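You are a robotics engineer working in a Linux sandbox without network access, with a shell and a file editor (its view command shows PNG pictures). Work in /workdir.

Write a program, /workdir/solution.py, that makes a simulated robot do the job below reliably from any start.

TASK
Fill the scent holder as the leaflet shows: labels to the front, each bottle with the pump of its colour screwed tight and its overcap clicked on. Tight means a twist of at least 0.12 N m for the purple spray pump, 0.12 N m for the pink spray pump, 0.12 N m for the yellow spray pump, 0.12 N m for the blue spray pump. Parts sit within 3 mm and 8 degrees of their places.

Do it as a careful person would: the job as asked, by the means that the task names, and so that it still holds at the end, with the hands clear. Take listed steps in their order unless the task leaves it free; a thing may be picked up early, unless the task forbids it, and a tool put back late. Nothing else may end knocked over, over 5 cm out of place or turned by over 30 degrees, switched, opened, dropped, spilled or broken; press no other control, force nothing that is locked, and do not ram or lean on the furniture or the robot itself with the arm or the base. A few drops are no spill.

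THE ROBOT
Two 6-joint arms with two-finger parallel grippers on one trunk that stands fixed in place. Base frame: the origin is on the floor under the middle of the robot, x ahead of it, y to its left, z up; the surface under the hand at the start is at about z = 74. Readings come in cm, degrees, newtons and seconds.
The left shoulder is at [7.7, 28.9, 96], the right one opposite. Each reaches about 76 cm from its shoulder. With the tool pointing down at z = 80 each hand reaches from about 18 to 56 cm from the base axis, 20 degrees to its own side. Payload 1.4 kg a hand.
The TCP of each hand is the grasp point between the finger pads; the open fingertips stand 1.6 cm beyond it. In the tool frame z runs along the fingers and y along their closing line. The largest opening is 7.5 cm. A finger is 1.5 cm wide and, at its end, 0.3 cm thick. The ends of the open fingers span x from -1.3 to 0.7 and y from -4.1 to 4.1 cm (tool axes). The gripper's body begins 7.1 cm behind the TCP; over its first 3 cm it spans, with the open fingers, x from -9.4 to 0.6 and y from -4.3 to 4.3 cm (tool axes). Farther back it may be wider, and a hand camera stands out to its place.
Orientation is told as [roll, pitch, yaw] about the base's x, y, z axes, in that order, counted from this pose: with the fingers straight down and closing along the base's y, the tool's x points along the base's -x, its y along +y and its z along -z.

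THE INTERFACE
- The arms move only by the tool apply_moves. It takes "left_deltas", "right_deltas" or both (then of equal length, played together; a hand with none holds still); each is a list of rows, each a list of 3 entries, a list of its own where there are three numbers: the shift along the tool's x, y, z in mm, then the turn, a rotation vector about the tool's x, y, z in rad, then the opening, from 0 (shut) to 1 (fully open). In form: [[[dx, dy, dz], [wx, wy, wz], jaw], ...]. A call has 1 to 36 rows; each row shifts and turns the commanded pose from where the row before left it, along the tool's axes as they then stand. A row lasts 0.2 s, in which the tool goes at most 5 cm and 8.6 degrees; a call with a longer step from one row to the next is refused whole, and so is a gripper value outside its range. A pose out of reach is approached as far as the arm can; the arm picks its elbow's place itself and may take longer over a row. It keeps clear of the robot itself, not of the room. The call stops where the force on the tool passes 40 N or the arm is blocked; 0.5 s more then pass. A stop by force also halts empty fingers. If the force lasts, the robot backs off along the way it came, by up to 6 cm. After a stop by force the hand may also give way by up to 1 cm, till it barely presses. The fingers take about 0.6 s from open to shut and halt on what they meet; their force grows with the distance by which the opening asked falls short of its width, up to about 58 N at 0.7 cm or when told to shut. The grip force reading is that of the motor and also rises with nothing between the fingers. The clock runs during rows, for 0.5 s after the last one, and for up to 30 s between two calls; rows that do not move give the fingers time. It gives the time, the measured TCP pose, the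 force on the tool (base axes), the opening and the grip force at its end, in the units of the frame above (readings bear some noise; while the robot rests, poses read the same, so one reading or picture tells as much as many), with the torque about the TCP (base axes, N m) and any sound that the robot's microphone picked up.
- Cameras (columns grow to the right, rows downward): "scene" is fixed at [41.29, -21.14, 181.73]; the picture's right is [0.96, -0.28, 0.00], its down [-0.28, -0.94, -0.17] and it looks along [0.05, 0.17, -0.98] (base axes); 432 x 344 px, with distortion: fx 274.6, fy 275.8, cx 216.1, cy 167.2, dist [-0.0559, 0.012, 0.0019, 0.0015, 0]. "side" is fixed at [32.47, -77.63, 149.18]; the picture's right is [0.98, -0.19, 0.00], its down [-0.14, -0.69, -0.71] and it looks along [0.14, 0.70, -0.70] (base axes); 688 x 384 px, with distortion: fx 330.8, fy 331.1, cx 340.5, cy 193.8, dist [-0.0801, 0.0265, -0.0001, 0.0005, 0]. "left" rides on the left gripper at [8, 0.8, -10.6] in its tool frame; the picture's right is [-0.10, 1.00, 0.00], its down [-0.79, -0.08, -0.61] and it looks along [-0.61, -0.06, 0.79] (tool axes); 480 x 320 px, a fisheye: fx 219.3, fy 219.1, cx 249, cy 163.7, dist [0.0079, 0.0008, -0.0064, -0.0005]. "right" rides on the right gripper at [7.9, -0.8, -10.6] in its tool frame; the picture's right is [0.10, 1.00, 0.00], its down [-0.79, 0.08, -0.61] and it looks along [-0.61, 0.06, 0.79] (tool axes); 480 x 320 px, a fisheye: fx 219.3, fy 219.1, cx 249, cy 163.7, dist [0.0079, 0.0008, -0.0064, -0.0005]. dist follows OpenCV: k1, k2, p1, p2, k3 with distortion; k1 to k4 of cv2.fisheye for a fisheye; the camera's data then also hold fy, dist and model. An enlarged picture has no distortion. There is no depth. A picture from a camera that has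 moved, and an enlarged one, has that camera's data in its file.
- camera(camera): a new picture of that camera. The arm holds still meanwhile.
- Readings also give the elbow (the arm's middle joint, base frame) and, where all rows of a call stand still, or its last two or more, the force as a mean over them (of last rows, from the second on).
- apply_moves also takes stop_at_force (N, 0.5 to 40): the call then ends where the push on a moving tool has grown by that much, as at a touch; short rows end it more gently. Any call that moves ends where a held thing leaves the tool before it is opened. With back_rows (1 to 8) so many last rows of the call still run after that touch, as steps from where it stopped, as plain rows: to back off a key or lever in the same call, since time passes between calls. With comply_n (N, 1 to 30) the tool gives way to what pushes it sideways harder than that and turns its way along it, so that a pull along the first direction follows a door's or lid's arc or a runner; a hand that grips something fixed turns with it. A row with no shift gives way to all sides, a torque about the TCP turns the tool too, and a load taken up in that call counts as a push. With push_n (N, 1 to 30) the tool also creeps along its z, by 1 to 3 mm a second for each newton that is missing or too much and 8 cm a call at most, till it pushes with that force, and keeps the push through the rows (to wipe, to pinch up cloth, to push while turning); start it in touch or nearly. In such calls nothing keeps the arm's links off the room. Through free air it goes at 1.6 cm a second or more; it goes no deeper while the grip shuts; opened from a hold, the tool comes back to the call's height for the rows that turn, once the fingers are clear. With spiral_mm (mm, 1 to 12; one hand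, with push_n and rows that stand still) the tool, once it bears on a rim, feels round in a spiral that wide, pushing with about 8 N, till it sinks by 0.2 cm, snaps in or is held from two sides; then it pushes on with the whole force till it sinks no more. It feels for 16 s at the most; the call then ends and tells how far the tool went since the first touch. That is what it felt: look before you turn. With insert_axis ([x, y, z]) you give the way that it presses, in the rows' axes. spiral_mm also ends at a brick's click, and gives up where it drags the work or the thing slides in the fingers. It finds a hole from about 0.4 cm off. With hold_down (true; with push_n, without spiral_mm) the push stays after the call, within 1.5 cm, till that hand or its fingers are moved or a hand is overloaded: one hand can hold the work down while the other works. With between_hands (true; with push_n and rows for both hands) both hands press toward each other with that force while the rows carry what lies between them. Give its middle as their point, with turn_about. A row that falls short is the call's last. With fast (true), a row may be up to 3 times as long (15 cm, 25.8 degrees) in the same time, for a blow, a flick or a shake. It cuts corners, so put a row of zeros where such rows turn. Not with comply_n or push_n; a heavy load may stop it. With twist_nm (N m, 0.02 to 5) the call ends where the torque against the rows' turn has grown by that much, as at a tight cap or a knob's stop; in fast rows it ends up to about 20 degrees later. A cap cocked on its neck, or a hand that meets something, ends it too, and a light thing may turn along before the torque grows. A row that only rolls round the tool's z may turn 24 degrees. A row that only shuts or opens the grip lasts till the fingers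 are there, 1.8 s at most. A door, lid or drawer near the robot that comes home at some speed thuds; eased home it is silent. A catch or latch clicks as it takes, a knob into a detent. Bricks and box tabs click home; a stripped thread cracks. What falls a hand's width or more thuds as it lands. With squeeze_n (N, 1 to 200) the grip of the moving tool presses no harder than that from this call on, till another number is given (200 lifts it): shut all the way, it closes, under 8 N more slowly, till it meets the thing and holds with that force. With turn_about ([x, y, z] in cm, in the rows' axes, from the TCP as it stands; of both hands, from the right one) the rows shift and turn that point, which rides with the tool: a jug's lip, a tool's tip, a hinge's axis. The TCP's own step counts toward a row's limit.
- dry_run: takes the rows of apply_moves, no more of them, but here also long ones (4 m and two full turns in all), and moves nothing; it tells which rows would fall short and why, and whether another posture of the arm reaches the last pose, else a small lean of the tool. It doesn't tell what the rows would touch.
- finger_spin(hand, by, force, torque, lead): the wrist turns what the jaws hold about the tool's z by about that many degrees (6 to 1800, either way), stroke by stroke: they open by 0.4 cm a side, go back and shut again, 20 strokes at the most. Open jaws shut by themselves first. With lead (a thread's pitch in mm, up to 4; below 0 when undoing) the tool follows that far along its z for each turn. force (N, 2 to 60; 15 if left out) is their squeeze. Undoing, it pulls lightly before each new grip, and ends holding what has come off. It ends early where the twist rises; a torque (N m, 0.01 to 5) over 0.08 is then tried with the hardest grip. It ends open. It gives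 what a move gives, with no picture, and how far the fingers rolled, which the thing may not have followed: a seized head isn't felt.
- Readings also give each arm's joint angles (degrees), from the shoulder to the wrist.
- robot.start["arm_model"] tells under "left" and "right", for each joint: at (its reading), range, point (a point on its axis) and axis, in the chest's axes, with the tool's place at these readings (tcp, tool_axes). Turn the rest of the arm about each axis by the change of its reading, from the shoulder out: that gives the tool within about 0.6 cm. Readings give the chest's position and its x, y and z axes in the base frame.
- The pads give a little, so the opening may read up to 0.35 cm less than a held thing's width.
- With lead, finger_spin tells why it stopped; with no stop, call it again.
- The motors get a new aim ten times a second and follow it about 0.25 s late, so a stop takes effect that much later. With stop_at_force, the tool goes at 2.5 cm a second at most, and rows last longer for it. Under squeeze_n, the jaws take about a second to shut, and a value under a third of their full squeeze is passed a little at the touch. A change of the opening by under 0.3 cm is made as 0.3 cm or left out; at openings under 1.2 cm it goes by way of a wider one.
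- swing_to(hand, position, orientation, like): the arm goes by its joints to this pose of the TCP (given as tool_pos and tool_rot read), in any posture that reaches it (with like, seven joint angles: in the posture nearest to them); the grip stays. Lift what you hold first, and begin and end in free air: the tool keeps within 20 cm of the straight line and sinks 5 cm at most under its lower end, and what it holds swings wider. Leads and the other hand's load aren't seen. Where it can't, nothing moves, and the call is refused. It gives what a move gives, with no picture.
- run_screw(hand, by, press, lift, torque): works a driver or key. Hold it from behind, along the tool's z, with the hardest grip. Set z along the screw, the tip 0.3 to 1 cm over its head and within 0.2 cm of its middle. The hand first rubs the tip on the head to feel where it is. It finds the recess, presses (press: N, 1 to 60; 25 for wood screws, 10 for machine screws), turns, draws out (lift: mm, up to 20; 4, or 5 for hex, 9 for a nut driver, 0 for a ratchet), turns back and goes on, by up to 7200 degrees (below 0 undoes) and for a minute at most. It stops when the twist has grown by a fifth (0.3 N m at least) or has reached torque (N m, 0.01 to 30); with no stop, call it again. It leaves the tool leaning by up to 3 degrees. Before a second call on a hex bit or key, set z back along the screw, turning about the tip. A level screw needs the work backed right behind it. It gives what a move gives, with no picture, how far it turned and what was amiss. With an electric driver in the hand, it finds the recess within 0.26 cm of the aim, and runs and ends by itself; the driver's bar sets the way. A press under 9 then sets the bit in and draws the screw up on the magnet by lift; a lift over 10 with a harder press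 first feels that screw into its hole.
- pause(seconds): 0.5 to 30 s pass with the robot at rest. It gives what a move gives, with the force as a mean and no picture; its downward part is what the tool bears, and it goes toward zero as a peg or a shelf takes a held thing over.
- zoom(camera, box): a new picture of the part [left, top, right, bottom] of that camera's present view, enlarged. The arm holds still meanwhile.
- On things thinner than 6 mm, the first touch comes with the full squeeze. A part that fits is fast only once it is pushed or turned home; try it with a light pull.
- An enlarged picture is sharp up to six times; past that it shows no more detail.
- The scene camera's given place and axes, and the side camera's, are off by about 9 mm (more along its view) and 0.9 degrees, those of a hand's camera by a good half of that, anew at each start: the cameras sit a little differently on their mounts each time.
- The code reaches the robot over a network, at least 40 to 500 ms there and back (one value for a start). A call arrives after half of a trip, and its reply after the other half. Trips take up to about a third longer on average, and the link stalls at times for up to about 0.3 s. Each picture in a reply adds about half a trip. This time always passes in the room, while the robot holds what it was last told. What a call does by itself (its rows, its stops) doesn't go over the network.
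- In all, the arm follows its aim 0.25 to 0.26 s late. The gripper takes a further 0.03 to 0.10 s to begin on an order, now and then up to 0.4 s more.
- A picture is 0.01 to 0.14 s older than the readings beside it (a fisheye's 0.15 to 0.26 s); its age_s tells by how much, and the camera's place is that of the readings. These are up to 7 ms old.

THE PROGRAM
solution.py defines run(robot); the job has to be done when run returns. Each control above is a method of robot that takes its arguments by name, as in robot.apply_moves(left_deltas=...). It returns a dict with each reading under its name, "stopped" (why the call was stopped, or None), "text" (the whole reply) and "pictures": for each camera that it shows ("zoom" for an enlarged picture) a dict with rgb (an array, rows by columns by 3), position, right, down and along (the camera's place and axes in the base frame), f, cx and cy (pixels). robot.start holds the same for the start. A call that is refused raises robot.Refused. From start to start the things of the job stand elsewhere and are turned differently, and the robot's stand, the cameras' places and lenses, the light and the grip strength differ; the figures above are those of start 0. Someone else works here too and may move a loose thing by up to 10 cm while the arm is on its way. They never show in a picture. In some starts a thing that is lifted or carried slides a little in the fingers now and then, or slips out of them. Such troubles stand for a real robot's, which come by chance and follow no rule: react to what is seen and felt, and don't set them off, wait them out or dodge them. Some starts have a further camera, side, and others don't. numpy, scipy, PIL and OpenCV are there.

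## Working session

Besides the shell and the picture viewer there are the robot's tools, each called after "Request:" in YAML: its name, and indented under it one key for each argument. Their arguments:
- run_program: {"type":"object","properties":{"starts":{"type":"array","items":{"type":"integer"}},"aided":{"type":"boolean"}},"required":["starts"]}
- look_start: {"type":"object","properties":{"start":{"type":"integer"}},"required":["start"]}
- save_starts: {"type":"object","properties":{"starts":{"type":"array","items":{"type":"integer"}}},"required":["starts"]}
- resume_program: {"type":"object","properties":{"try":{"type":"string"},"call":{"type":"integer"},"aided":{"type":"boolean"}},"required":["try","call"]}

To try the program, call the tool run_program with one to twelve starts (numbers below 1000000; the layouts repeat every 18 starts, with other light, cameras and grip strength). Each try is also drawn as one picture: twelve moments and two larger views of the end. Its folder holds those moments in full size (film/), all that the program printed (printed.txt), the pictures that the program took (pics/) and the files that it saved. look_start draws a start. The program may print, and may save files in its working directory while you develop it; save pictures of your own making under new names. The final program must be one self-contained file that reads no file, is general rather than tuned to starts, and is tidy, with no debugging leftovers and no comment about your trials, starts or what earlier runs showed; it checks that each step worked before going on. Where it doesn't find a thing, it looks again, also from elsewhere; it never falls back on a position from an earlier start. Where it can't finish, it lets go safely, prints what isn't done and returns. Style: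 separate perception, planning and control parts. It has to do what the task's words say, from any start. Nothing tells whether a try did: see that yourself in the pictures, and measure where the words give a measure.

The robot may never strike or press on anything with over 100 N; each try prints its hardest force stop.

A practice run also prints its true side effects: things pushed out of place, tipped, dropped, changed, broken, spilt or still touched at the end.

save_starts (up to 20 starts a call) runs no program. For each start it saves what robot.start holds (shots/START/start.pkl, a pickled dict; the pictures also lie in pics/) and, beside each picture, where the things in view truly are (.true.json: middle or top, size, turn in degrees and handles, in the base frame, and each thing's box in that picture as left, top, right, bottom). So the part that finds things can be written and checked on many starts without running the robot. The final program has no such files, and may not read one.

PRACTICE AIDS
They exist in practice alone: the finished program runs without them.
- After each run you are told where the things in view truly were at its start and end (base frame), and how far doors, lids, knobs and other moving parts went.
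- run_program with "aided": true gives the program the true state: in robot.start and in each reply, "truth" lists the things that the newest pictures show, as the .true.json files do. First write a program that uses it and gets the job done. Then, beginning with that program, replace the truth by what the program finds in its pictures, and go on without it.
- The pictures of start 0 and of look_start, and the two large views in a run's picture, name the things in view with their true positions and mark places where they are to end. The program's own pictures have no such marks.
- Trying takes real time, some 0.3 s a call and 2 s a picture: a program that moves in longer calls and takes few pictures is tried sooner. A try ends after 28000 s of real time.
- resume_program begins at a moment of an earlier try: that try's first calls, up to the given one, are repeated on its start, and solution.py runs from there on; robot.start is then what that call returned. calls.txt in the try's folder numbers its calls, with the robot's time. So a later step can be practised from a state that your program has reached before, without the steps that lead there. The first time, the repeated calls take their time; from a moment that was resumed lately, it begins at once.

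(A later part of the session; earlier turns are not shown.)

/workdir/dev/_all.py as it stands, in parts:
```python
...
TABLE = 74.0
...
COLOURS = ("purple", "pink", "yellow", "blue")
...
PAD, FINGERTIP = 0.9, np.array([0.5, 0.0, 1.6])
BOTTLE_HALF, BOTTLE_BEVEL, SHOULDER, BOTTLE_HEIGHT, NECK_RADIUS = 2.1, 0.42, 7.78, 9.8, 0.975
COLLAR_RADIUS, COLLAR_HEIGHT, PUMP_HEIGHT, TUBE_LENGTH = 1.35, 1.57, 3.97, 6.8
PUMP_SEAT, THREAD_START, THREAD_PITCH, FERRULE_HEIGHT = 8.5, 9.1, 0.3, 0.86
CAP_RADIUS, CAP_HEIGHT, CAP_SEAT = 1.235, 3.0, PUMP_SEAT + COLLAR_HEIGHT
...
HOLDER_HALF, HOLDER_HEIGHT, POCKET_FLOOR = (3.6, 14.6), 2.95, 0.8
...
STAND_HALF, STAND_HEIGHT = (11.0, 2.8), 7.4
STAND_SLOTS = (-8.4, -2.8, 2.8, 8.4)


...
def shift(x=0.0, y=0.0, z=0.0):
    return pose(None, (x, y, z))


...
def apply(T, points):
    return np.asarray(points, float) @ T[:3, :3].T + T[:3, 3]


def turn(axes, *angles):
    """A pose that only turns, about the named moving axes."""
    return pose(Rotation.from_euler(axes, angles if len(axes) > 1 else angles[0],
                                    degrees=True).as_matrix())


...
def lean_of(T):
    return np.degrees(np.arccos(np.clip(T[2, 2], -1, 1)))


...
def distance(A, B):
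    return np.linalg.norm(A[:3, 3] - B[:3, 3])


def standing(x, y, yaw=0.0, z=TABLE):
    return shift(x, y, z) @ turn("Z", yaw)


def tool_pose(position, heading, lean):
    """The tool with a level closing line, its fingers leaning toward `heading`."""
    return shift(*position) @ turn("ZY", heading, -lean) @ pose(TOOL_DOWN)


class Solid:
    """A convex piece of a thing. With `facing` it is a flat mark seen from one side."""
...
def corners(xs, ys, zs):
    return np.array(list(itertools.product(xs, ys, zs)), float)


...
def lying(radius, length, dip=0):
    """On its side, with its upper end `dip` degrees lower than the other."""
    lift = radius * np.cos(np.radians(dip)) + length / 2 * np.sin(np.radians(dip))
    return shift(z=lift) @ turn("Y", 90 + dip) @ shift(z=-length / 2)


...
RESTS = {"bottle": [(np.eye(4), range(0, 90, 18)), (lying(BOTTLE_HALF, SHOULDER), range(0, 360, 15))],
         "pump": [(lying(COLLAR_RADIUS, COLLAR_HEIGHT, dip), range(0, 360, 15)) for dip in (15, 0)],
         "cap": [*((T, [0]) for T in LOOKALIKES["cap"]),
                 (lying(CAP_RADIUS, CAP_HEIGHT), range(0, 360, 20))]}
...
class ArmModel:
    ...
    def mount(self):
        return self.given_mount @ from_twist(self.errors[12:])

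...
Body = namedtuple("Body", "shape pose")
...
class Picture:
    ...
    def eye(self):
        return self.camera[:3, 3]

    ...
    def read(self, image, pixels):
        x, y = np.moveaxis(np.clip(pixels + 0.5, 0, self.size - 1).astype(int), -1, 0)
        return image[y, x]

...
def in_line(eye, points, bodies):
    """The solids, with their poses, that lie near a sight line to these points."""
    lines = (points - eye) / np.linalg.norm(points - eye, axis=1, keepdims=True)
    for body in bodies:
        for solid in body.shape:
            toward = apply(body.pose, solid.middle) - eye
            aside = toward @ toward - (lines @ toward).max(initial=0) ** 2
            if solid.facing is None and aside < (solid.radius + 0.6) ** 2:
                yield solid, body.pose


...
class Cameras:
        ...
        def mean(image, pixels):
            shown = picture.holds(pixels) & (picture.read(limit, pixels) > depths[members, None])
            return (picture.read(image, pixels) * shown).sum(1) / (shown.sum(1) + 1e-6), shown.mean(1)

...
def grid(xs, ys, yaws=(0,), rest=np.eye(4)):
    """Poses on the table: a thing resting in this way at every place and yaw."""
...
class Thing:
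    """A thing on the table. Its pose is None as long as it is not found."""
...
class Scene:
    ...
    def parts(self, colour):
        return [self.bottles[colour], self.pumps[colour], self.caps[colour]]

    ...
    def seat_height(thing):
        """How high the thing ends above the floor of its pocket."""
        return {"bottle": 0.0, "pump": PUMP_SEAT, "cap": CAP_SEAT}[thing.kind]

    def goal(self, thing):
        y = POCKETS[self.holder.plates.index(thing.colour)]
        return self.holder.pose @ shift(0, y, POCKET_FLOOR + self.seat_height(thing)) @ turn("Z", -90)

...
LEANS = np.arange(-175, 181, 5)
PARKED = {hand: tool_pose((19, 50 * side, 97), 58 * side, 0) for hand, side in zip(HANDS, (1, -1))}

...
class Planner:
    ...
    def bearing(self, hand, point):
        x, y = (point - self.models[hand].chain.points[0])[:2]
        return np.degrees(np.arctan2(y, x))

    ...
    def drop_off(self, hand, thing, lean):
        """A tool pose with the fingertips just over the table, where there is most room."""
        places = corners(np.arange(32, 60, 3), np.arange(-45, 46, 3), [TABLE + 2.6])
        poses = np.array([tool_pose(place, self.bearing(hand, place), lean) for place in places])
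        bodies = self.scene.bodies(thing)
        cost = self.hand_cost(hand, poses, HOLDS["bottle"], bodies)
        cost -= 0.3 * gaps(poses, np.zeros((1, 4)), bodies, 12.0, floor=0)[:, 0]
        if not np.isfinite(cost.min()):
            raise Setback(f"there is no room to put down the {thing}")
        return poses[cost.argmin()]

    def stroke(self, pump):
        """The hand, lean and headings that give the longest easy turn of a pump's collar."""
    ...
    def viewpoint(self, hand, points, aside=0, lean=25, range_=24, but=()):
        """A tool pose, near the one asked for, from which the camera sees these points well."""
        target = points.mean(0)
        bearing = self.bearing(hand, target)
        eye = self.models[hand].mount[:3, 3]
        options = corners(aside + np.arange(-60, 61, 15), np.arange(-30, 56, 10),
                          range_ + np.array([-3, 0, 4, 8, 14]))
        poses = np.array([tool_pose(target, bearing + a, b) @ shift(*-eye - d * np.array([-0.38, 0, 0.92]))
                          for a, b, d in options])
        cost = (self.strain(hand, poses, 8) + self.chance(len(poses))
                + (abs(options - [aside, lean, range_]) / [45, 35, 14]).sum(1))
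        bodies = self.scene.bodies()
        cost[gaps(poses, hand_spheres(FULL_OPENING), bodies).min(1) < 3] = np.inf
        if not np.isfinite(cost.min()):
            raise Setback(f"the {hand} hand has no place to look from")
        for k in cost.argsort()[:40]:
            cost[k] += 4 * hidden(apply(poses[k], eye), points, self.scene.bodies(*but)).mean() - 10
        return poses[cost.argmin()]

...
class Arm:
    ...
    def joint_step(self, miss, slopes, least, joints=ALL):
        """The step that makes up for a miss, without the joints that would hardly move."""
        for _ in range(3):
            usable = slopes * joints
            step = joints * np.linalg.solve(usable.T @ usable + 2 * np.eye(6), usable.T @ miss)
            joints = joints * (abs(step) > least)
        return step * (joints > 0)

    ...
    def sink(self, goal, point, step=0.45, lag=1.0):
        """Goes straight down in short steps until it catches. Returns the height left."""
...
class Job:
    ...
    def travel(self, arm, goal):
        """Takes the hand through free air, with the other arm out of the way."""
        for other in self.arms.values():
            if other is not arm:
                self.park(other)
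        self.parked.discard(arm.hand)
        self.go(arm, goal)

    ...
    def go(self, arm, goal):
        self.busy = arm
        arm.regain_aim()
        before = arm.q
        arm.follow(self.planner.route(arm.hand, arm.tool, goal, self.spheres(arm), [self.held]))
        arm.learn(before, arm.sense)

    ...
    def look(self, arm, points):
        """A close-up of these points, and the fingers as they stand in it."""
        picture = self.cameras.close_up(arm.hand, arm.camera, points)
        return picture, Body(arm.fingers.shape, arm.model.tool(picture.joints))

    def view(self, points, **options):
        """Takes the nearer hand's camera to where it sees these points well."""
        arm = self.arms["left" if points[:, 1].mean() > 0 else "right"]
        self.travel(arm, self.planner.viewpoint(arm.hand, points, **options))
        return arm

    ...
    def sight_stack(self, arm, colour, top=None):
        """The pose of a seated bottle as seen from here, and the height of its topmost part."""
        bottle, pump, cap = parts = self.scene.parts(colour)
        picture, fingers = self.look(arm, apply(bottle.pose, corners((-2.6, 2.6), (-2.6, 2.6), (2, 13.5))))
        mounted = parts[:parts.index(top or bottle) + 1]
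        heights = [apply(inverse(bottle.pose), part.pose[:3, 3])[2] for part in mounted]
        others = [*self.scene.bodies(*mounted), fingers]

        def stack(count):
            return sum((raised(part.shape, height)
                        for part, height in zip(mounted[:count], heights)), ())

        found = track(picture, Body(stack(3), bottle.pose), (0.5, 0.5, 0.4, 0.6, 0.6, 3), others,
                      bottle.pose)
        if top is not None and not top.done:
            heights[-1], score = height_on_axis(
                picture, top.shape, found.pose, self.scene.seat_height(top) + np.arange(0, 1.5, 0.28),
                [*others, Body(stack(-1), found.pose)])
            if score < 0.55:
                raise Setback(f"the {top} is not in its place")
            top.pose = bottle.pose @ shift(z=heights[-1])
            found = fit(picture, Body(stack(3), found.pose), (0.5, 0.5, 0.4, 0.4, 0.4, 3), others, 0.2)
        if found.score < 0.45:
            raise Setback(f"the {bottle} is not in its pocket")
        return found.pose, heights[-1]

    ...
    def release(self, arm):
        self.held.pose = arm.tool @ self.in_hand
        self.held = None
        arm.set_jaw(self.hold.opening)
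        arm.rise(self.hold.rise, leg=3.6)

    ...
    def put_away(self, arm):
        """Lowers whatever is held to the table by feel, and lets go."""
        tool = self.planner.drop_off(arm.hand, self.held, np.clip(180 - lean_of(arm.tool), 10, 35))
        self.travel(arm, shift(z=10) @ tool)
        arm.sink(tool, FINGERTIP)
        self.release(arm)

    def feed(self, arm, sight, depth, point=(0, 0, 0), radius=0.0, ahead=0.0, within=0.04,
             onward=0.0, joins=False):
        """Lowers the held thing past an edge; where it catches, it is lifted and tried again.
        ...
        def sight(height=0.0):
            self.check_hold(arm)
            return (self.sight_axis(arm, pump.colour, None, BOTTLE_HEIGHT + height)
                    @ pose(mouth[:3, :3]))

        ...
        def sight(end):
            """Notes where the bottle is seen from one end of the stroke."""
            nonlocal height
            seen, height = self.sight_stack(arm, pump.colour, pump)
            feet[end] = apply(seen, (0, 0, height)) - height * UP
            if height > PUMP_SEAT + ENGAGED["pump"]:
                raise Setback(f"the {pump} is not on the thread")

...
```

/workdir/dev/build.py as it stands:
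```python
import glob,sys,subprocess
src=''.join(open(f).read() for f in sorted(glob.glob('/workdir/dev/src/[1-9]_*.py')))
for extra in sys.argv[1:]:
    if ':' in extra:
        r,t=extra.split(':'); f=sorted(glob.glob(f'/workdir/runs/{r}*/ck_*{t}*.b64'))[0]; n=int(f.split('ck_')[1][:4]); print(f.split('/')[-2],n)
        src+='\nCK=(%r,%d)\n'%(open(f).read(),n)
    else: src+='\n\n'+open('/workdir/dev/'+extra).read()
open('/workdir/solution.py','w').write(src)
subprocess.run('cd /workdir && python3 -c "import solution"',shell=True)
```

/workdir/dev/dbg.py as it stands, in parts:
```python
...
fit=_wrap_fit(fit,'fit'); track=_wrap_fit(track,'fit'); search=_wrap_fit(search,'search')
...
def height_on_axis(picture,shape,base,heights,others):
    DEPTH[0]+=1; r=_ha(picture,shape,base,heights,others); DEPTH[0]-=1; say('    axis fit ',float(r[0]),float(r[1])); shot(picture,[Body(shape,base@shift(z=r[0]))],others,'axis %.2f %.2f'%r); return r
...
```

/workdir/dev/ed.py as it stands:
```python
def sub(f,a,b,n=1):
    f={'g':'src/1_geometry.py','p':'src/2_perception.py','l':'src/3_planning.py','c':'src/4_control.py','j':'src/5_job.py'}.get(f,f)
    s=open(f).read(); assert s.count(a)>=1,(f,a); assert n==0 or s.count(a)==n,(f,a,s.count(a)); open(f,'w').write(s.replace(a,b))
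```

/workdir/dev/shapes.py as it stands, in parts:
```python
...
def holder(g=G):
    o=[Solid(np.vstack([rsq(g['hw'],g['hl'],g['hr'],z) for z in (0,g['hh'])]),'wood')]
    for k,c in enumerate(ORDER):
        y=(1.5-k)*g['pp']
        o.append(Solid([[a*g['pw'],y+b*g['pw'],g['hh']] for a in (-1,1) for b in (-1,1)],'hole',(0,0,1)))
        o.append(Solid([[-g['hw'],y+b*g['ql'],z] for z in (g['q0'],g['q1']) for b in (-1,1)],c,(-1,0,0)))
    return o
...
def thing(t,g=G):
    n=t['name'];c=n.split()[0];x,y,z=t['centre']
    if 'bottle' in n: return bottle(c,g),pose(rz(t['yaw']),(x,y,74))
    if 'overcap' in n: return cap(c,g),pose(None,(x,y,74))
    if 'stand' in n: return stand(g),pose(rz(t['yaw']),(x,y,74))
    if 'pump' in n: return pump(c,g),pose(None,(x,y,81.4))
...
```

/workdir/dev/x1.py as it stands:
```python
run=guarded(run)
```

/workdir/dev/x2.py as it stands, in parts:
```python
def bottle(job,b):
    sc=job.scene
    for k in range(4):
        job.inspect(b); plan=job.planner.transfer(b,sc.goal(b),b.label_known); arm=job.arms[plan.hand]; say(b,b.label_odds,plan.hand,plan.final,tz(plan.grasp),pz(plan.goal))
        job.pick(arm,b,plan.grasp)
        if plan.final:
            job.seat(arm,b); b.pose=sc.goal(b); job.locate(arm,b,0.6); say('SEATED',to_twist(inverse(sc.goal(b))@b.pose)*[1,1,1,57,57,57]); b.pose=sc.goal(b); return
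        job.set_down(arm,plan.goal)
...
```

```bash
cd /workdir/dev && sed -n 330,720p src/2_perception.py
```

```text
            if depths.min() > 1 and (solid.facing is None or solid.paint == paint):
                layers.append((0.0 if solid.paint == paint else float(depths.max()), points))
    for depth, points in sorted(layers, key=lambda layer: -layer[0]):
        cv2.fillConvexPoly(out, cv2.convexHull(np.int32(picture.pixels(points))), depth)
    return out


def coverage(picture, shape, poses, others=()):
    """For each pose: how well the shape's paint fills its outline and ends there."""
    solid = shape[0]
    middles = poses[:, :3, :3] @ solid.middle + poses[:, :3, 3]
    depths = picture.local(middles)[:, 2]
    scores = np.zeros(len(poses))
    if not (depths > 3).any():
        return scores
    depth = np.median(depths[depths > 3])
    marks = min(3.4, 0.75 * solid.radius) * picture.focal / depth
    band = np.clip(0.1 * solid.radius, 0.3, 1.2) * picture.focal / depth
    mask = picture.mask(solid.paint)
    unmarked = cv2.morphologyEx(mask, cv2.MORPH_CLOSE, np.ones([int(min(marks, 240)) | 1] * 2))
    near_paint = picture.read(cv2.blur(unmarked, (15, 15)), picture.pixels(middles)) > 0.1
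    chosen = np.nonzero(near_paint & (depths > 3))[0]
    chosen = chosen[~hidden(picture.eye, middles[chosen], others, -0.5)]
    limit = screen(picture, solid.paint, others)

    # Poses that are turned alike and lie close together share one outline.
    keys = np.c_[poses[chosen, :3, :2].reshape(-1, 6) * 30, middles[chosen] * 6 / depth].round()
    groups = np.unique(keys, axis=0, return_inverse=True)[1].ravel()
    for group in np.unique(groups):
        members = chosen[groups == group]
        typical = Body(shape, poses[members[len(members) // 2]])
        edges = [edge for edge in visible_edges(picture, typical, (), max(1.5 * band, 3), -400)
                 if edge.paint == solid.paint]
        if not edges:
            continue
        normals = band * np.vstack([edge.normals for edge in edges])
        points = np.vstack([edge.points for edge in edges])
        rim = picture.pixels(points @ poses[members, :3, :3].transpose(0, 2, 1)
                             + poses[members, None, :3, 3])

        def mean(image, pixels):
            shown = picture.holds(pixels) & (picture.read(limit, pixels) > depths[members, None])
            return (picture.read(image, pixels) * shown).sum(1) / (shown.sum(1) + 1e-6), shown.mean(1)

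        filled, shown = np.mean([mean(unmarked, rim - k * normals) for k in (0.5, 1, 2)], 0)
        spilled = np.mean([mean(mask, rim + k * normals)[0] for k in (0.4, 1)], 0)
        scores[members] = (filled - spilled) * ramp(shown - 0.35, 0.4)
    return scores


def search(picture, shape, poses, spread, others=(), tries=5):
    """The best fit that begins at one of these poses; its score is 0 if there is none."""
    scores = coverage(picture, shape, poses, others)
    middles = poses[:, :3, :3] @ shape[0].middle + poses[:, :3, 3]
    reach = np.clip(0.1 * shape[0].radius, 0.4, 1.5)
    best = Fit(None, 0.0, None, None)
    for _ in range(tries):
        if best.score > 0.85 or scores.max(initial=0) < max(0.15, best.score - 0.15):
            break
        k = scores.argmax()
        found = fit(picture, Body(shape, poses[k]), spread, others, reach)
        best = max(best, found._replace(score=found.score ** 0.6 * scores[k] ** 0.4),
                   key=lambda result: result.score)
        alike = np.einsum("nij,ij->n", poses[:, :3, :3], poses[k, :3, :3]) > 2.93
        scores[alike & (np.linalg.norm(middles - middles[k], axis=1) < 1.2 * reach)] = 0
    return best


def rummage(picture, shape, poses, spread, others):
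    """Like `search`, but the thing may also lean on something."""
    best = first = search(picture, shape, poses, spread, others, tries=8)
    if 0 < first.score < 0.72:
        middle = shift(*apply(first.pose, shape[0].middle))
        for tilt in ((0, 0), (20, 0), (-20, 0), (0, 20), (0, -20)):
            start = middle @ turn("XY", *tilt) @ inverse(middle) @ first.pose
            found = fit(picture, Body(shape, start), (1.5, 1.5, 1.5, 15, 15, 15), others, 1.0)
            best = found if found.score - 0.1 > best.score else best
    return best


def fit_held(picture, body, tool, others, leeway):
    """Fits a held body. It is taken to have slid or turned only where that fits much better."""
    pad = tool @ shift(z=PAD)
    frame = shift(*pad[:3, 3]) @ turn("Z", heading_of(tool))
    best = fit(picture, body, (0.13, 0.12, 0.4, 1, 1.5, 1), others, frame=frame)
    if best.score < 0.75:
        steps = np.linspace(-leeway, leeway, 21)
        offsets = corners(steps, [0], steps) @ pad[:3, :3].T
        turned = [pad @ turn("Y", pitch) @ inverse(pad) @ body.pose
                  for pitch in np.arange(-16 * leeway, 16 * leeway + 1, 8)]
        poses = np.repeat(turned, len(offsets), 0)
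        poses[:, :3, 3] += np.tile(offsets, (len(turned), 1))
        slid = search(picture, body.shape, poses, (0.3, 0.3, 0.4, 3, 3, 3), others, tries=8)
        if slid.score > 0:
            slid = fit(picture, Body(body.shape, slid.pose), (0.3, 0.15, 0.3, 1, 4, 1), others,
                       frame=pad)
            best = slid if slid.score > best.score + 0.12 else best
    return best


def grid(xs, ys, yaws=(0,), rest=np.eye(4)):
    """Poses on the table: a thing resting in this way at every place and yaw."""
    turned = np.array([standing(0, 0, yaw) @ rest for yaw in yaws])
    places = corners(xs, ys, [0])
    poses = np.repeat(turned, len(places), 0)
    poses[:, :3, 3] += np.tile(places, (len(turned), 1))
    return poses


def around(T, leeway, yaws=(0,), heights=(0,)):
    """Poses near T, also turned about the vertical."""
    steps = np.linspace(-leeway, leeway, 19)
    offsets = corners(steps, steps, heights)
    poses = np.repeat([pose(turn("Z", yaw)[:3, :3] @ T[:3, :3], T[:3, 3]) for yaw in yaws],
                      len(offsets), 0)
    poses[:, :3, 3] += np.tile(offsets, (len(yaws), 1))
    return poses


def paint_share(picture, points, paint, others):
    """How much these points show the paint, and the share of them that is in sight."""
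    pixels = picture.pixels(points)
    shown = picture.holds(pixels) & ~hidden(picture.eye, points, others)
    share = picture.read(picture.mask(paint), pixels[shown]).mean() if shown.any() else 0.0
    return share, shown.mean()


def label_evidence(picture, T, others):
    """For the bottle's four faces, the label's first: above 0 speaks for lines of print there."""
    evidence = np.zeros(4)
    for k in range(4):
        face = T @ turn("Z", 90 * k) @ shift(y=-BOTTLE_HALF)
        toward = picture.eye - apply(face, (0, 0, 4.5))
        facing = -face[:3, 1] @ toward / np.linalg.norm(toward)
        points = apply(face, corners(np.linspace(-1, 1, 15), [0], np.linspace(2.9, 6.3, 35)))
        rows = np.array([picture.pixels(points + step * face[:3, 2]) for step in (-0.3, 0, 0.3)])
        shown = picture.holds(rows).all(0) & ~hidden(picture.eye, points, others, 0.4)
        if facing > 0.25 and shown.mean() > 0.35:
            below, at, above = picture.read(picture.rgb, rows[:, shown]).sum(2)
            detail = np.percentile(abs(below + above - 2 * at) / (below + above + 2 * at + 0.1), 60)
            evidence[k] = ramp(facing - 0.3, 0.2) * (10 * ramp(detail - 0.03, 0.03) - 5)
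    return evidence


def hollow_evidence(picture, T, others):
    """For the cap's two ends, the open one first: above 0 speaks for a dark hollow there."""
    evidence = np.zeros(2)
    for k, end in enumerate(T @ LOOKALIKES["cap"]):
        toward = picture.eye - end[:3, 3]
        facing = -end[:3, 2] @ toward / np.linalg.norm(toward)
        points = apply(end, lathe((0.3, 0), (0.6, 0), (CAP_RADIUS - 0.13, 0)))
        pixels = picture.pixels(points)
        if picture.holds(pixels).all() and hidden(picture.eye, points, others).mean() < 0.2:
            *middle, rim = picture.read(picture.rgb, pixels).sum(1).reshape(3, -1)
            darkness = 1 - np.median(middle) / (np.median(rim) + 0.01)
            evidence[k] = ramp(facing - 0.35, 0.2) * (10 * ramp(darkness - 0.27, 0.2) - 5)
    return evidence


def read_plates(picture, holder, others):
    """How much each name plate of the holder shows each colour."""
    shares = np.zeros((len(POCKETS), len(COLOURS)))
    for row, y in zip(shares, POCKETS):
        plate = corners([-HOLDER_HALF[0] - 0.2], y + np.linspace(-2.6, 2.6, 14), (0.6, 1.4, 2.2))
        row[:] = [np.prod(paint_share(picture, apply(holder, plate), colour, others))
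                  for colour in COLOURS]
    return shares


class Calibration:
    """Finds the errors of arms and cameras, and the holder's pose, from sightings of both."""

    FIXED_SPREAD = np.r_[0.7, 0.7, 1.2, np.radians([0.7] * 3)]
    ARM_NOISE = np.diag(np.r_[[0.05] * 3, np.radians([0.1] * 3)] ** 2)

    def __init__(self, start):
        self.models = {hand: ArmModel(start, hand) for hand in HANDS}
        self.given = {name: camera_pose(data) for name, data in start["pictures"].items()
                      if name not in HANDS}
        self.errors = {name: np.zeros(6) for name in self.given}
        self.holder = None
        self.sightings = []

    def camera(self, name, joints=None):
        if name in HANDS:
            return self.models[name].tool(joints) @ self.models[name].mount
        return self.given[name] @ from_twist(self.errors[name])

    def add(self, name, picture, found, of_holder=True):
        """Notes a fit of the holder, or else of the camera's own fingers."""
        back = inverse(picture.camera)
        frame = back @ found.frame
        noise = adjoint(inverse(frame)) @ self.ARM_NOISE @ adjoint(inverse(frame)).T
        spread = 4 * np.linalg.inv(found.information + 1e-3 * np.eye(6))
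        weight = np.linalg.cholesky(np.linalg.inv(spread + noise * of_holder)).T
        self.sightings.append(
            Sighting(name, picture.joints, of_holder, back @ found.pose, frame, weight))

    def sighting_cameras(self):
        cameras = {name: itertools.repeat(self.camera(name)) for name in self.given}
        for hand, model in self.models.items():
            joints = [sight.joints for sight in self.sightings if sight.camera == hand]
            cameras[hand] = iter(model.tools(joints) @ model.mount if joints else ())
        return [next(cameras[sight.camera]) for sight in self.sightings]

    def solve(self):
        first = np.r_[self.holder[:2, 3], yaw_of(self.holder)]
        parts = [self.models[hand].errors for hand in HANDS] + list(self.errors.values())
        spreads = np.hstack([ArmModel.SPREAD] * 2 + [self.FIXED_SPREAD] * len(self.errors))
        ends = np.cumsum([len(part) for part in parts])

        def misses(x):
            for part, values in zip(parts, np.split(x[3:] * spreads, ends)):
                part[:] = values
            self.holder = standing(*x[:3])
            out = [x[3:]]
            for sight, camera in zip(self.sightings, self.sighting_cameras()):
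                expected = (inverse(camera) @ self.holder if sight.of_holder
                            else inverse(self.models[sight.camera].mount))
                miss = sight.weight @ to_twist(
                    inverse(sight.frame) @ expected @ inverse(sight.seen) @ sight.frame)
                out.append(miss / (1 + miss @ miss / 25) ** 0.25)
            return np.hstack(out)

        start = np.r_[first, np.hstack(parts) / spreads]
        misses(least_squares(misses, start, max_nfev=8, xtol=1e-4).x)


class Thing:
    """A thing on the table. Its pose is None as long as it is not found."""

    def __init__(self, kind, colour=None):
        self.kind, self.colour = kind, colour
        self.pose = None
        self.placed = self.done = False
        self.troubles = []
        self.plates = ()
        self.assume(0)

    def __str__(self):
        return f"{self.colour} {self.kind}" if self.colour else self.kind

    def shape_at(self, T):
        if self.kind == "bottle":
            return bottle_shape(self.colour, self.known)
        if self.kind == "pump":
            return pump_shape(self.colour, tube=bool(is_lying(T)))
        if self.kind == "cap":
            return cap_shape(self.colour)
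        if self.kind == "holder":
            return holder_shape(self.plates)
        return leaflet_shape() if self.kind == "leaflet" else stand_shape()

    @property
    def shape(self):
        return self.shape_at(self.pose)

    @property
    def middle(self):
        return apply(self.pose, self.shape[0].middle)

    def assume(self, certainty):
        """Sets the odds that label or open end are where the pose has them, against each lookalike."""
        self.odds = certainty * np.eye(len(LOOKALIKES.get(self.kind, [None])))[0]

    @property
    def known(self):
        return bool((self.odds[0] - self.odds[1:] > 3).all())

    def note_looks(self, picture, others):
        """Weighs what the picture shows, and turns the pose to the likeliest lookalike."""
        if self.kind in LOOKALIKES:
            evidence = label_evidence if self.kind == "bottle" else hollow_evidence
            odds = self.odds + evidence(picture, self.pose, others)
            best = int(odds.argmax())
            self.odds = np.roll(np.clip(odds, -8, 8), -best)
            self.pose = self.pose @ LOOKALIKES[self.kind][best]


class Scene:
    """All things of the job, and where each belongs."""

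    ON_TABLE = (2, 2, 0.1, 0.3, 0.3, 15)
    NEAR_BY = (2, 2, 0.4, 0.7, 0.7, 15)
    ASKEW = (2, 2, 0.4, 4, 4, 15)
    FOUND = 0.25

    def __init__(self):
        self.holder, self.leaflet, self.stand = Thing("holder"), Thing("leaflet"), Thing("stand")
        self.bottles, self.pumps, self.caps = (
            {colour: Thing(kind, colour) for colour in COLOURS} for kind in ("bottle", "pump", "cap"))
        self.things = [self.holder, self.leaflet, self.stand, *self.bottles.values(),
                       *self.pumps.values(), *self.caps.values()]

    def bodies(self, *but):
        return [Body(thing.shape, thing.pose) for thing in self.things
                if thing.pose is not None and thing not in but]

    def parts(self, colour):
        return [self.bottles[colour], self.pumps[colour], self.caps[colour]]

    @staticmethod
    def seat_height(thing):
        """How high the thing ends above the floor of its pocket."""
        return {"bottle": 0.0, "pump": PUMP_SEAT, "cap": CAP_SEAT}[thing.kind]

    def goal(self, thing):
        y = POCKETS[self.holder.plates.index(thing.colour)]
        return self.holder.pose @ shift(0, y, POCKET_FLOOR + self.seat_height(thing)) @ turn("Z", -90)

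    def possible_poses(self, thing, upset=False, xs=None, ys=None):
        """The poses in which the thing may be found, one set for each way of resting."""
        if thing is self.holder:
            return [grid(np.arange(34, 64.0), np.arange(-22, 22.0), np.arange(-16, 17, 4))]
        if thing is self.leaflet:
            return [grid(np.arange(52, 86, 1.5), np.arange(-36, 36, 2), np.arange(-40, 41, 5))]
        if xs is None:
            step = {"stand": 1.0, "bottle": 0.7}.get(thing.kind, 0.5)
            xs, ys = np.arange(22, 82, step), np.arange(-64, 64, step)
        if thing is self.stand:
            return [grid(xs, ys, np.arange(0, 180, 8))]
        in_order = {"bottle": 1, "pump": 0, "cap": 1}[thing.kind]
        sets = [grid(xs, ys, yaws, rest) for rest, yaws in RESTS[thing.kind][:3 if upset else in_order]]
        if thing.kind == "pump" and self.stand.pose is not None:
            sets.insert(0, self.stand.pose @ grid(np.arange(-10.4, 10.5, 0.4), (-0.4, 0, 0.4),
                                                  rest=shift(z=STAND_HEIGHT - TABLE)))
        return sets

    def seek(self, picture, thing, sets, hands=(), method=search, spread=ON_TABLE):
        """The best fit from these sets of poses; the earlier ones are the likelier."""
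        best = Fit(None, 0.0, None, None)
        for poses in sets:
            upright_pump = thing.kind == "pump" and not is_lying(poses[0])
            others = [*self.bodies(thing, self.stand if upright_pump else None), *hands]
            found = method(picture, thing.shape_at(poses[0]), poses, spread, others)
            if found.score > 1.05 * best.score and not self.is_plate(thing, found.pose):
                best = found
        return best

    def is_plate(self, thing, T):
        """Whether a coloured thing found at this pose can only be one of the holder's plates."""
        if thing.colour is None or self.holder.pose is None:
            return False
        middle = apply(inverse(self.holder.pose) @ T, thing.shape_at(T)[0].middle)
        return self.holder.shape[0].gap(middle) < 0.6

    def survey(self, picture, hands=(), upset=False):
        """Searches the picture for all things that are not found yet."""
        for thing in self.missing():
            found = self.seek(picture, thing, self.possible_poses(thing, upset), hands)
            if found.score > self.FOUND:
                thing.pose = found.pose

    def review(self, picture, things, hands=(), upset=False):
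        """Takes note of those loose things that the picture clearly shows somewhere else."""
        steps = np.arange(-11, 11.1, 0.55)
        for thing in things:
            before = thing.middle
            sets = self.possible_poses(thing, upset, before[0] + steps, before[1] + steps)
            found = self.seek(picture, thing, sets, hands)
            if found.score > 0.6:
                moved = apply(found.pose, thing.shape[0].middle) - before
                if np.linalg.norm(moved[:2]) > 2.5:
                    thing.pose = found.pose
                    thing.assume(0)

    def loose(self):
        return [thing for thing in self.things[2:] if thing.pose is not None and not thing.placed]

    def missing(self):
        return [thing for thing in self.things if thing.pose is None]
```

```bash
cd /workdir/dev && cp -r src src_bak8 && python3 - <<'EOF'
from ed import sub
sub('l','''PARKED = {hand''','''TRUNK = Body((Solid(corners((0, 16.5), (-35, 35), (TABLE, 86)), None),), np.eye(4))
PARKED = {hand''')
sub('l','''    for body in bodies:
        for solid in body.shape:
            if solid.facing is None:
                offsets''','''    for body in (*bodies, TRUNK):
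        for solid in body.shape:
            if solid.facing is None:
                offsets''')
sub('j','''        """Lowers whatever is held to the table by feel, and lets go."""
        tool = self.planner.drop_off(arm.hand, self.held, np.clip(180 - lean_of(arm.tool), 10, 35))
        self.travel(arm, shift(z=10) @ tool)
        arm.sink(tool, FINGERTIP)
        self.release(arm)''','''        """Lowers whatever is held by feel, on a free spot if one is in reach, and lets go."""
        with suppress(Setback):
            lean = np.clip(180 - lean_of(arm.tool), 10, 35)
            self.travel(arm, shift(z=10) @ self.planner.drop_off(arm.hand, self.held, lean))
        arm.sink(shift(z=DROP_HEIGHT - arm.tool[2, 3]) @ arm.tool, FINGERTIP)
        self.release(arm)''')
sub('l','''[TABLE + 2.6])''','''[DROP_HEIGHT])''')
sub('l','''TRUNK = Body(''','''DROP_HEIGHT = TABLE + 2.6
TRUNK = Body(''')
EOF
python3 t22.py > t22_new.txt 2>&1; grep -c . t22_new.txt; grep -E "FAIL|UNDONE|Error" t22_new.txt; python3 t54.py pump,cap,updown 2 2>&1 | tail -8
```

```text
72
 | pu FAIL | pi l:h113/l0 | ye l:h45/l15 | bl l:h-78/l55> r:h-60/l15 | pu l:h-12/l45
pump Counter({'mF': 45, 'X': 8, 'uF': 6, 'F': 1}) time 5.9 max 8.1
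  failed [(4, 61, -25), (24, 46, -18), (31, 57, -51), (36, 52, -19), (39, 64, -36), (43, 48, -40), (48, 56, -13), (52, 62, -34)]
cap Counter({'uF': 20, 'F': 19, 'mF': 13, 'X': 8}) time 3.2 max 6.7
  failed [(0, 49, -36), (11, 53, -12), (13, 53, -13), (19, 49, -23), (27, 48, -25), (34, 60, 4), (53, 53, -20), (54, 54, -4)]
updown Counter({'uF': 56, 'X': 4}) time 2.8 max 4.0
  failed [(11, 53, -12), (19, 49, -23), (54, 54, -4), (59, 54, -23)]
```

```bash
cd /workdir/dev && awk 'length>100{print FILENAME": "FNR": "$0}' src/*.py; python3 - <<'EOF'
import ast,glob,collections,re
src=''.join(open(f).read() for f in sorted(glob.glob('src/[1-9]_*.py')))
t=ast.parse(src); words=collections.Counter(re.findall(r'[A-Za-z_]\w*',src))
for n in ast.walk(t):
    if isinstance(n,(ast.FunctionDef,ast.ClassDef)) and words[n.name]<2: print('unused',n.name)
    if isinstance(n,ast.Name) and isinstance(n.ctx,ast.Store) and words[n.id]<2: print('unused',n.id)
    if isinstance(n,ast.Attribute) and isinstance(n.ctx,ast.Store) and words[n.attr]<2: print('unused',n.attr)
    if isinstance(n,ast.alias) and words[(n.asname or n.name).split('.')[0]]<2: print('unused',n.name)
    if isinstance(n,ast.FunctionDef):
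        loads={m.id for m in ast.walk(n) if isinstance(m,ast.Name) and isinstance(m.ctx,ast.Load)}
        for m in ast.walk(n):
            if isinstance(m,ast.Name) and isinstance(m.ctx,ast.Store) and m.id not in loads and m.id!='_': print('local',n.name,m.id)
        for a in n.args.args:
            if a.arg not in loads and a.arg!='self': print('arg',n.name,a.arg)
EOF
```

```text
src/1_geometry.py: 261: RESTS = {"bottle": [(np.eye(4), range(0, 90, 18)), (lying(BOTTLE_HALF, SHOULDER), range(0, 360, 15))],
src/2_perception.py: 372:             return (picture.read(image, pixels) * shown).sum(1) / (shown.sum(1) + 1e-6), shown.mean(1)
src/2_perception.py: 592:         """Sets the odds that label or open end are where the pose has them, against each lookalike."""
src/2_perception.py: 620:             {colour: Thing(kind, colour) for colour in COLOURS} for kind in ("bottle", "pump", "cap"))
src/2_perception.py: 638:         return self.holder.pose @ shift(0, y, POCKET_FLOOR + self.seat_height(thing)) @ turn("Z", -90)
src/2_perception.py: 652:         sets = [grid(xs, ys, yaws, rest) for rest, yaws in RESTS[thing.kind][:3 if upset else in_order]]
src/3_planning.py: 63:                 near = np.einsum("ij,ij->i", offsets, offsets) < (solid.radius + radii + horizon) ** 2
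src/3_planning.py: 320:         poses = np.array([tool_pose(target, bearing + a, b) @ shift(*-eye - d * np.array([-0.38, 0, 0.92]))
src/3_planning.py: 341:         length = distance(start, end) + 2 * np.hypot(lift, bow) + 20 * np.hypot(yaw, np.linalg.norm(tip))
src/3_planning.py: 362:                 away = [np.linalg.norm(path[:, :3, 3] - T[:3, 3], axis=1)[:, None] for T in (start, end)]
src/4_control.py: 171:         lack = np.where(abs(self.q - before) < self.STILL, np.maximum(lack, 0.3 * self.FRICTION), lack)
src/4_control.py: 201:         step = self.joint_step(weights @ miss, slopes, 0.02 / (np.linalg.norm(slopes, axis=0) + 1e-6),
src/5_job.py: 90:             arm = self.view(corners((x - 6, x + 6), (y - 8, y + 8), [TABLE + 2]), lean=15, range_=38)
src/5_job.py: 256:         picture, fingers = self.look(arm, apply(bottle.pose, corners((-2.6, 2.6), (-2.6, 2.6), (2, 13.5))))
src/5_job.py: 269:                 picture, top.shape, found.pose, self.scene.seat_height(top) + np.arange(0, 1.5, 0.28),
src/5_job.py: 274:             found = fit(picture, Body(stack(3), found.pose), (0.5, 0.5, 0.4, 0.4, 0.4, 3), others, 0.2)
src/5_job.py: 434:             arm.hand, box, -self.planner.bearing(arm.hand, goal[:3, 3]), 35, but=[bottle, self.scene.holder]))
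src/5_job.py: 458:         self.feed(arm, lambda: sight(TUBE_LENGTH), 0.7, (0, 0, -TUBE_LENGTH), within=0.11, onward=3.2)
src/5_job.py: 468:         headings = np.linspace(stroke.first - 8, stroke.last, (stroke.first - stroke.last) // 25 + 2)
src/5_job.py: 602:         """Gets the busy hand clear. What it holds it keeps, unless that may be stuck on a bottle."""
unused run
unused STAND_SLOTS
unused __str__
local sight_stack pump
local sight_stack cap
unused THREAD_PITCH
```

```bash
cd /workdir/dev && python3 - <<'EOF'
from ed import sub
sub('g','''RESTS = {"bottle": [(np.eye(4), range(0, 90, 18)), (lying(BOTTLE_HALF, SHOULDER), range(0, 360, 15))],''','''RESTS = {"bottle": [(np.eye(4), range(0, 90, 18)),
                    (lying(BOTTLE_HALF, SHOULDER), range(0, 360, 15))],''')
sub('g','''STAND_SLOTS = (-8.4, -2.8, 2.8, 8.4)
''','')
sub('g','''PUMP_SEAT, THREAD_START, THREAD_PITCH, FERRULE_HEIGHT = 8.5, 9.1, 0.3, 0.86''','''PUMP_SEAT, THREAD_START, FERRULE_HEIGHT = 8.5, 9.1, 0.86''')
sub('p','''            return (picture.read(image, pixels) * shown).sum(1) / (shown.sum(1) + 1e-6), shown.mean(1)''','''            total = (picture.read(image, pixels) * shown).sum(1)
            return total / (shown.sum(1) + 1e-6), shown.mean(1)''')
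sub('p','''"""Sets the odds that label or open end are where the pose has them, against each lookalike."""''','''"""Sets the odds that label or open end are where the pose has them, against lookalikes."""''')
sub('p','''            {colour: Thing(kind, colour) for colour in COLOURS} for kind in ("bottle", "pump", "cap"))''','''            {colour: Thing(kind, colour) for colour in COLOURS}
            for kind in ("bottle", "pump", "cap"))''')
sub('p','''        return self.holder.pose @ shift(0, y, POCKET_FLOOR + self.seat_height(thing)) @ turn("Z", -90)''','''        return self.holder.pose @ standing(0, y, -90, POCKET_FLOOR + self.seat_height(thing))''')
sub('p','''        in_order = {"bottle": 1, "pump": 0, "cap": 1}[thing.kind]
        sets = [grid(xs, ys, yaws, rest) for rest, yaws in RESTS[thing.kind][:3 if upset else in_order]]''','''        rests = RESTS[thing.kind] if upset else RESTS[thing.kind][:thing.kind != "pump"]
        sets = [grid(xs, ys, yaws, rest) for rest, yaws in rests]''')
sub('l','''                near = np.einsum("ij,ij->i", offsets, offsets) < (solid.radius + radii + horizon) ** 2''','''                reach = solid.radius + radii + horizon
                near = np.einsum("ij,ij->i", offsets, offsets) < reach ** 2''')
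sub('l','''        eye = self.models[hand].mount[:3, 3]
        options''','''        eye, gaze = self.models[hand].mount[:3, 3], np.array([-0.38, 0, 0.92])
        options''')
sub('l','''        poses = np.array([tool_pose(target, bearing + a, b) @ shift(*-eye - d * np.array([-0.38, 0, 0.92]))''','''        poses = np.array([tool_pose(target, bearing + a, b) @ shift(*-eye - d * gaze)''')
sub('l','''        length = distance(start, end) + 2 * np.hypot(lift, bow) + 20 * np.hypot(yaw, np.linalg.norm(tip))''','''        length = distance(start, end) + 2 * np.hypot(lift, bow) + 20 * np.linalg.norm([yaw, *tip])''')
sub('l','''                away = [np.linalg.norm(path[:, :3, 3] - T[:3, 3], axis=1)[:, None] for T in (start, end)]''','''                away = [np.linalg.norm(path[:, None, :3, 3] - T[:3, 3], axis=2)
                        for T in (start, end)]''')
sub('c','''        lack = np.where(abs(self.q - before) < self.STILL, np.maximum(lack, 0.3 * self.FRICTION), lack)''','''        stuck = abs(self.q - before) < self.STILL
        lack = np.where(stuck, np.maximum(lack, 0.3 * self.FRICTION), lack)''')
sub('c','''        step = self.joint_step(weights @ miss, slopes, 0.02 / (np.linalg.norm(slopes, axis=0) + 1e-6),
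                               joints)''','''        least = 0.02 / (np.linalg.norm(slopes, axis=0) + 1e-6)
        step = self.joint_step(weights @ miss, slopes, least, joints)''')
sub('j','''            arm = self.view(corners((x - 6, x + 6), (y - 8, y + 8), [TABLE + 2]), lean=15, range_=38)''','''            patch = corners((x - 6, x + 6), (y - 8, y + 8), [TABLE + 2])
            arm = self.view(patch, lean=15, range_=38)''')
sub('j','''        bottle, pump, cap = parts = self.scene.parts(colour)
        picture, fingers = self.look(arm, apply(bottle.pose, corners((-2.6, 2.6), (-2.6, 2.6), (2, 13.5))))''','''        parts, bottle = self.scene.parts(colour), self.scene.bottles[colour]
        box = corners((-2.6, 2.6), (-2.6, 2.6), (2, 13.5))
        picture, fingers = self.look(arm, apply(bottle.pose, box))''')
sub('j','''            heights[-1], score = height_on_axis(
                picture, top.shape, found.pose, self.scene.seat_height(top) + np.arange(0, 1.5, 0.28),
                [*others, Body(stack(-1), found.pose)])''','''            guesses = self.scene.seat_height(top) + np.arange(0, 1.5, 0.28)
            heights[-1], score = height_on_axis(picture, top.shape, found.pose, guesses,
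                                                [*others, Body(stack(-1), found.pose)])''')
sub('j','''            found = fit(picture, Body(stack(3), found.pose), (0.5, 0.5, 0.4, 0.4, 0.4, 3), others, 0.2)''','''            found = fit(picture, Body(stack(3), found.pose), (0.5, 0.5, 0.4, 0.4, 0.4, 3), others,
                        0.2)''')
sub('j','''        self.travel(arm, self.planner.viewpoint(
            arm.hand, box, -self.planner.bearing(arm.hand, goal[:3, 3]), 35, but=[bottle, self.scene.holder]))''','''        from_the_front = -self.planner.bearing(arm.hand, goal[:3, 3])
        self.travel(arm, self.planner.viewpoint(arm.hand, box, from_the_front, 35,
                                                but=[bottle, self.scene.holder]))''')
sub('j','''        self.feed(arm, lambda: sight(TUBE_LENGTH), 0.7, (0, 0, -TUBE_LENGTH), within=0.11, onward=3.2)''','''        self.feed(arm, lambda: sight(TUBE_LENGTH), 0.7, (0, 0, -TUBE_LENGTH), within=0.11,
                  onward=3.2)''')
sub('j','''        headings = np.linspace(stroke.first - 8, stroke.last, (stroke.first - stroke.last) // 25 + 2)''','''        count = (stroke.first - stroke.last) // 25 + 2
        headings = np.linspace(stroke.first - 8, stroke.last, count)''')
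sub('j','''"""Gets the busy hand clear. What it holds it keeps, unless that may be stuck on a bottle."""''','''"""Gets the busy hand clear. It keeps what it holds, unless that may stick on a bottle."""''')
EOF
awk 'length>100{print FILENAME": "FNR": "$0}' src/*.py; python3 t22.py > t22_new2.txt 2>&1; diff t22_new.txt t22_new2.txt && echo same; python3 build.py dbg.py x1.py
```

```text
same
```

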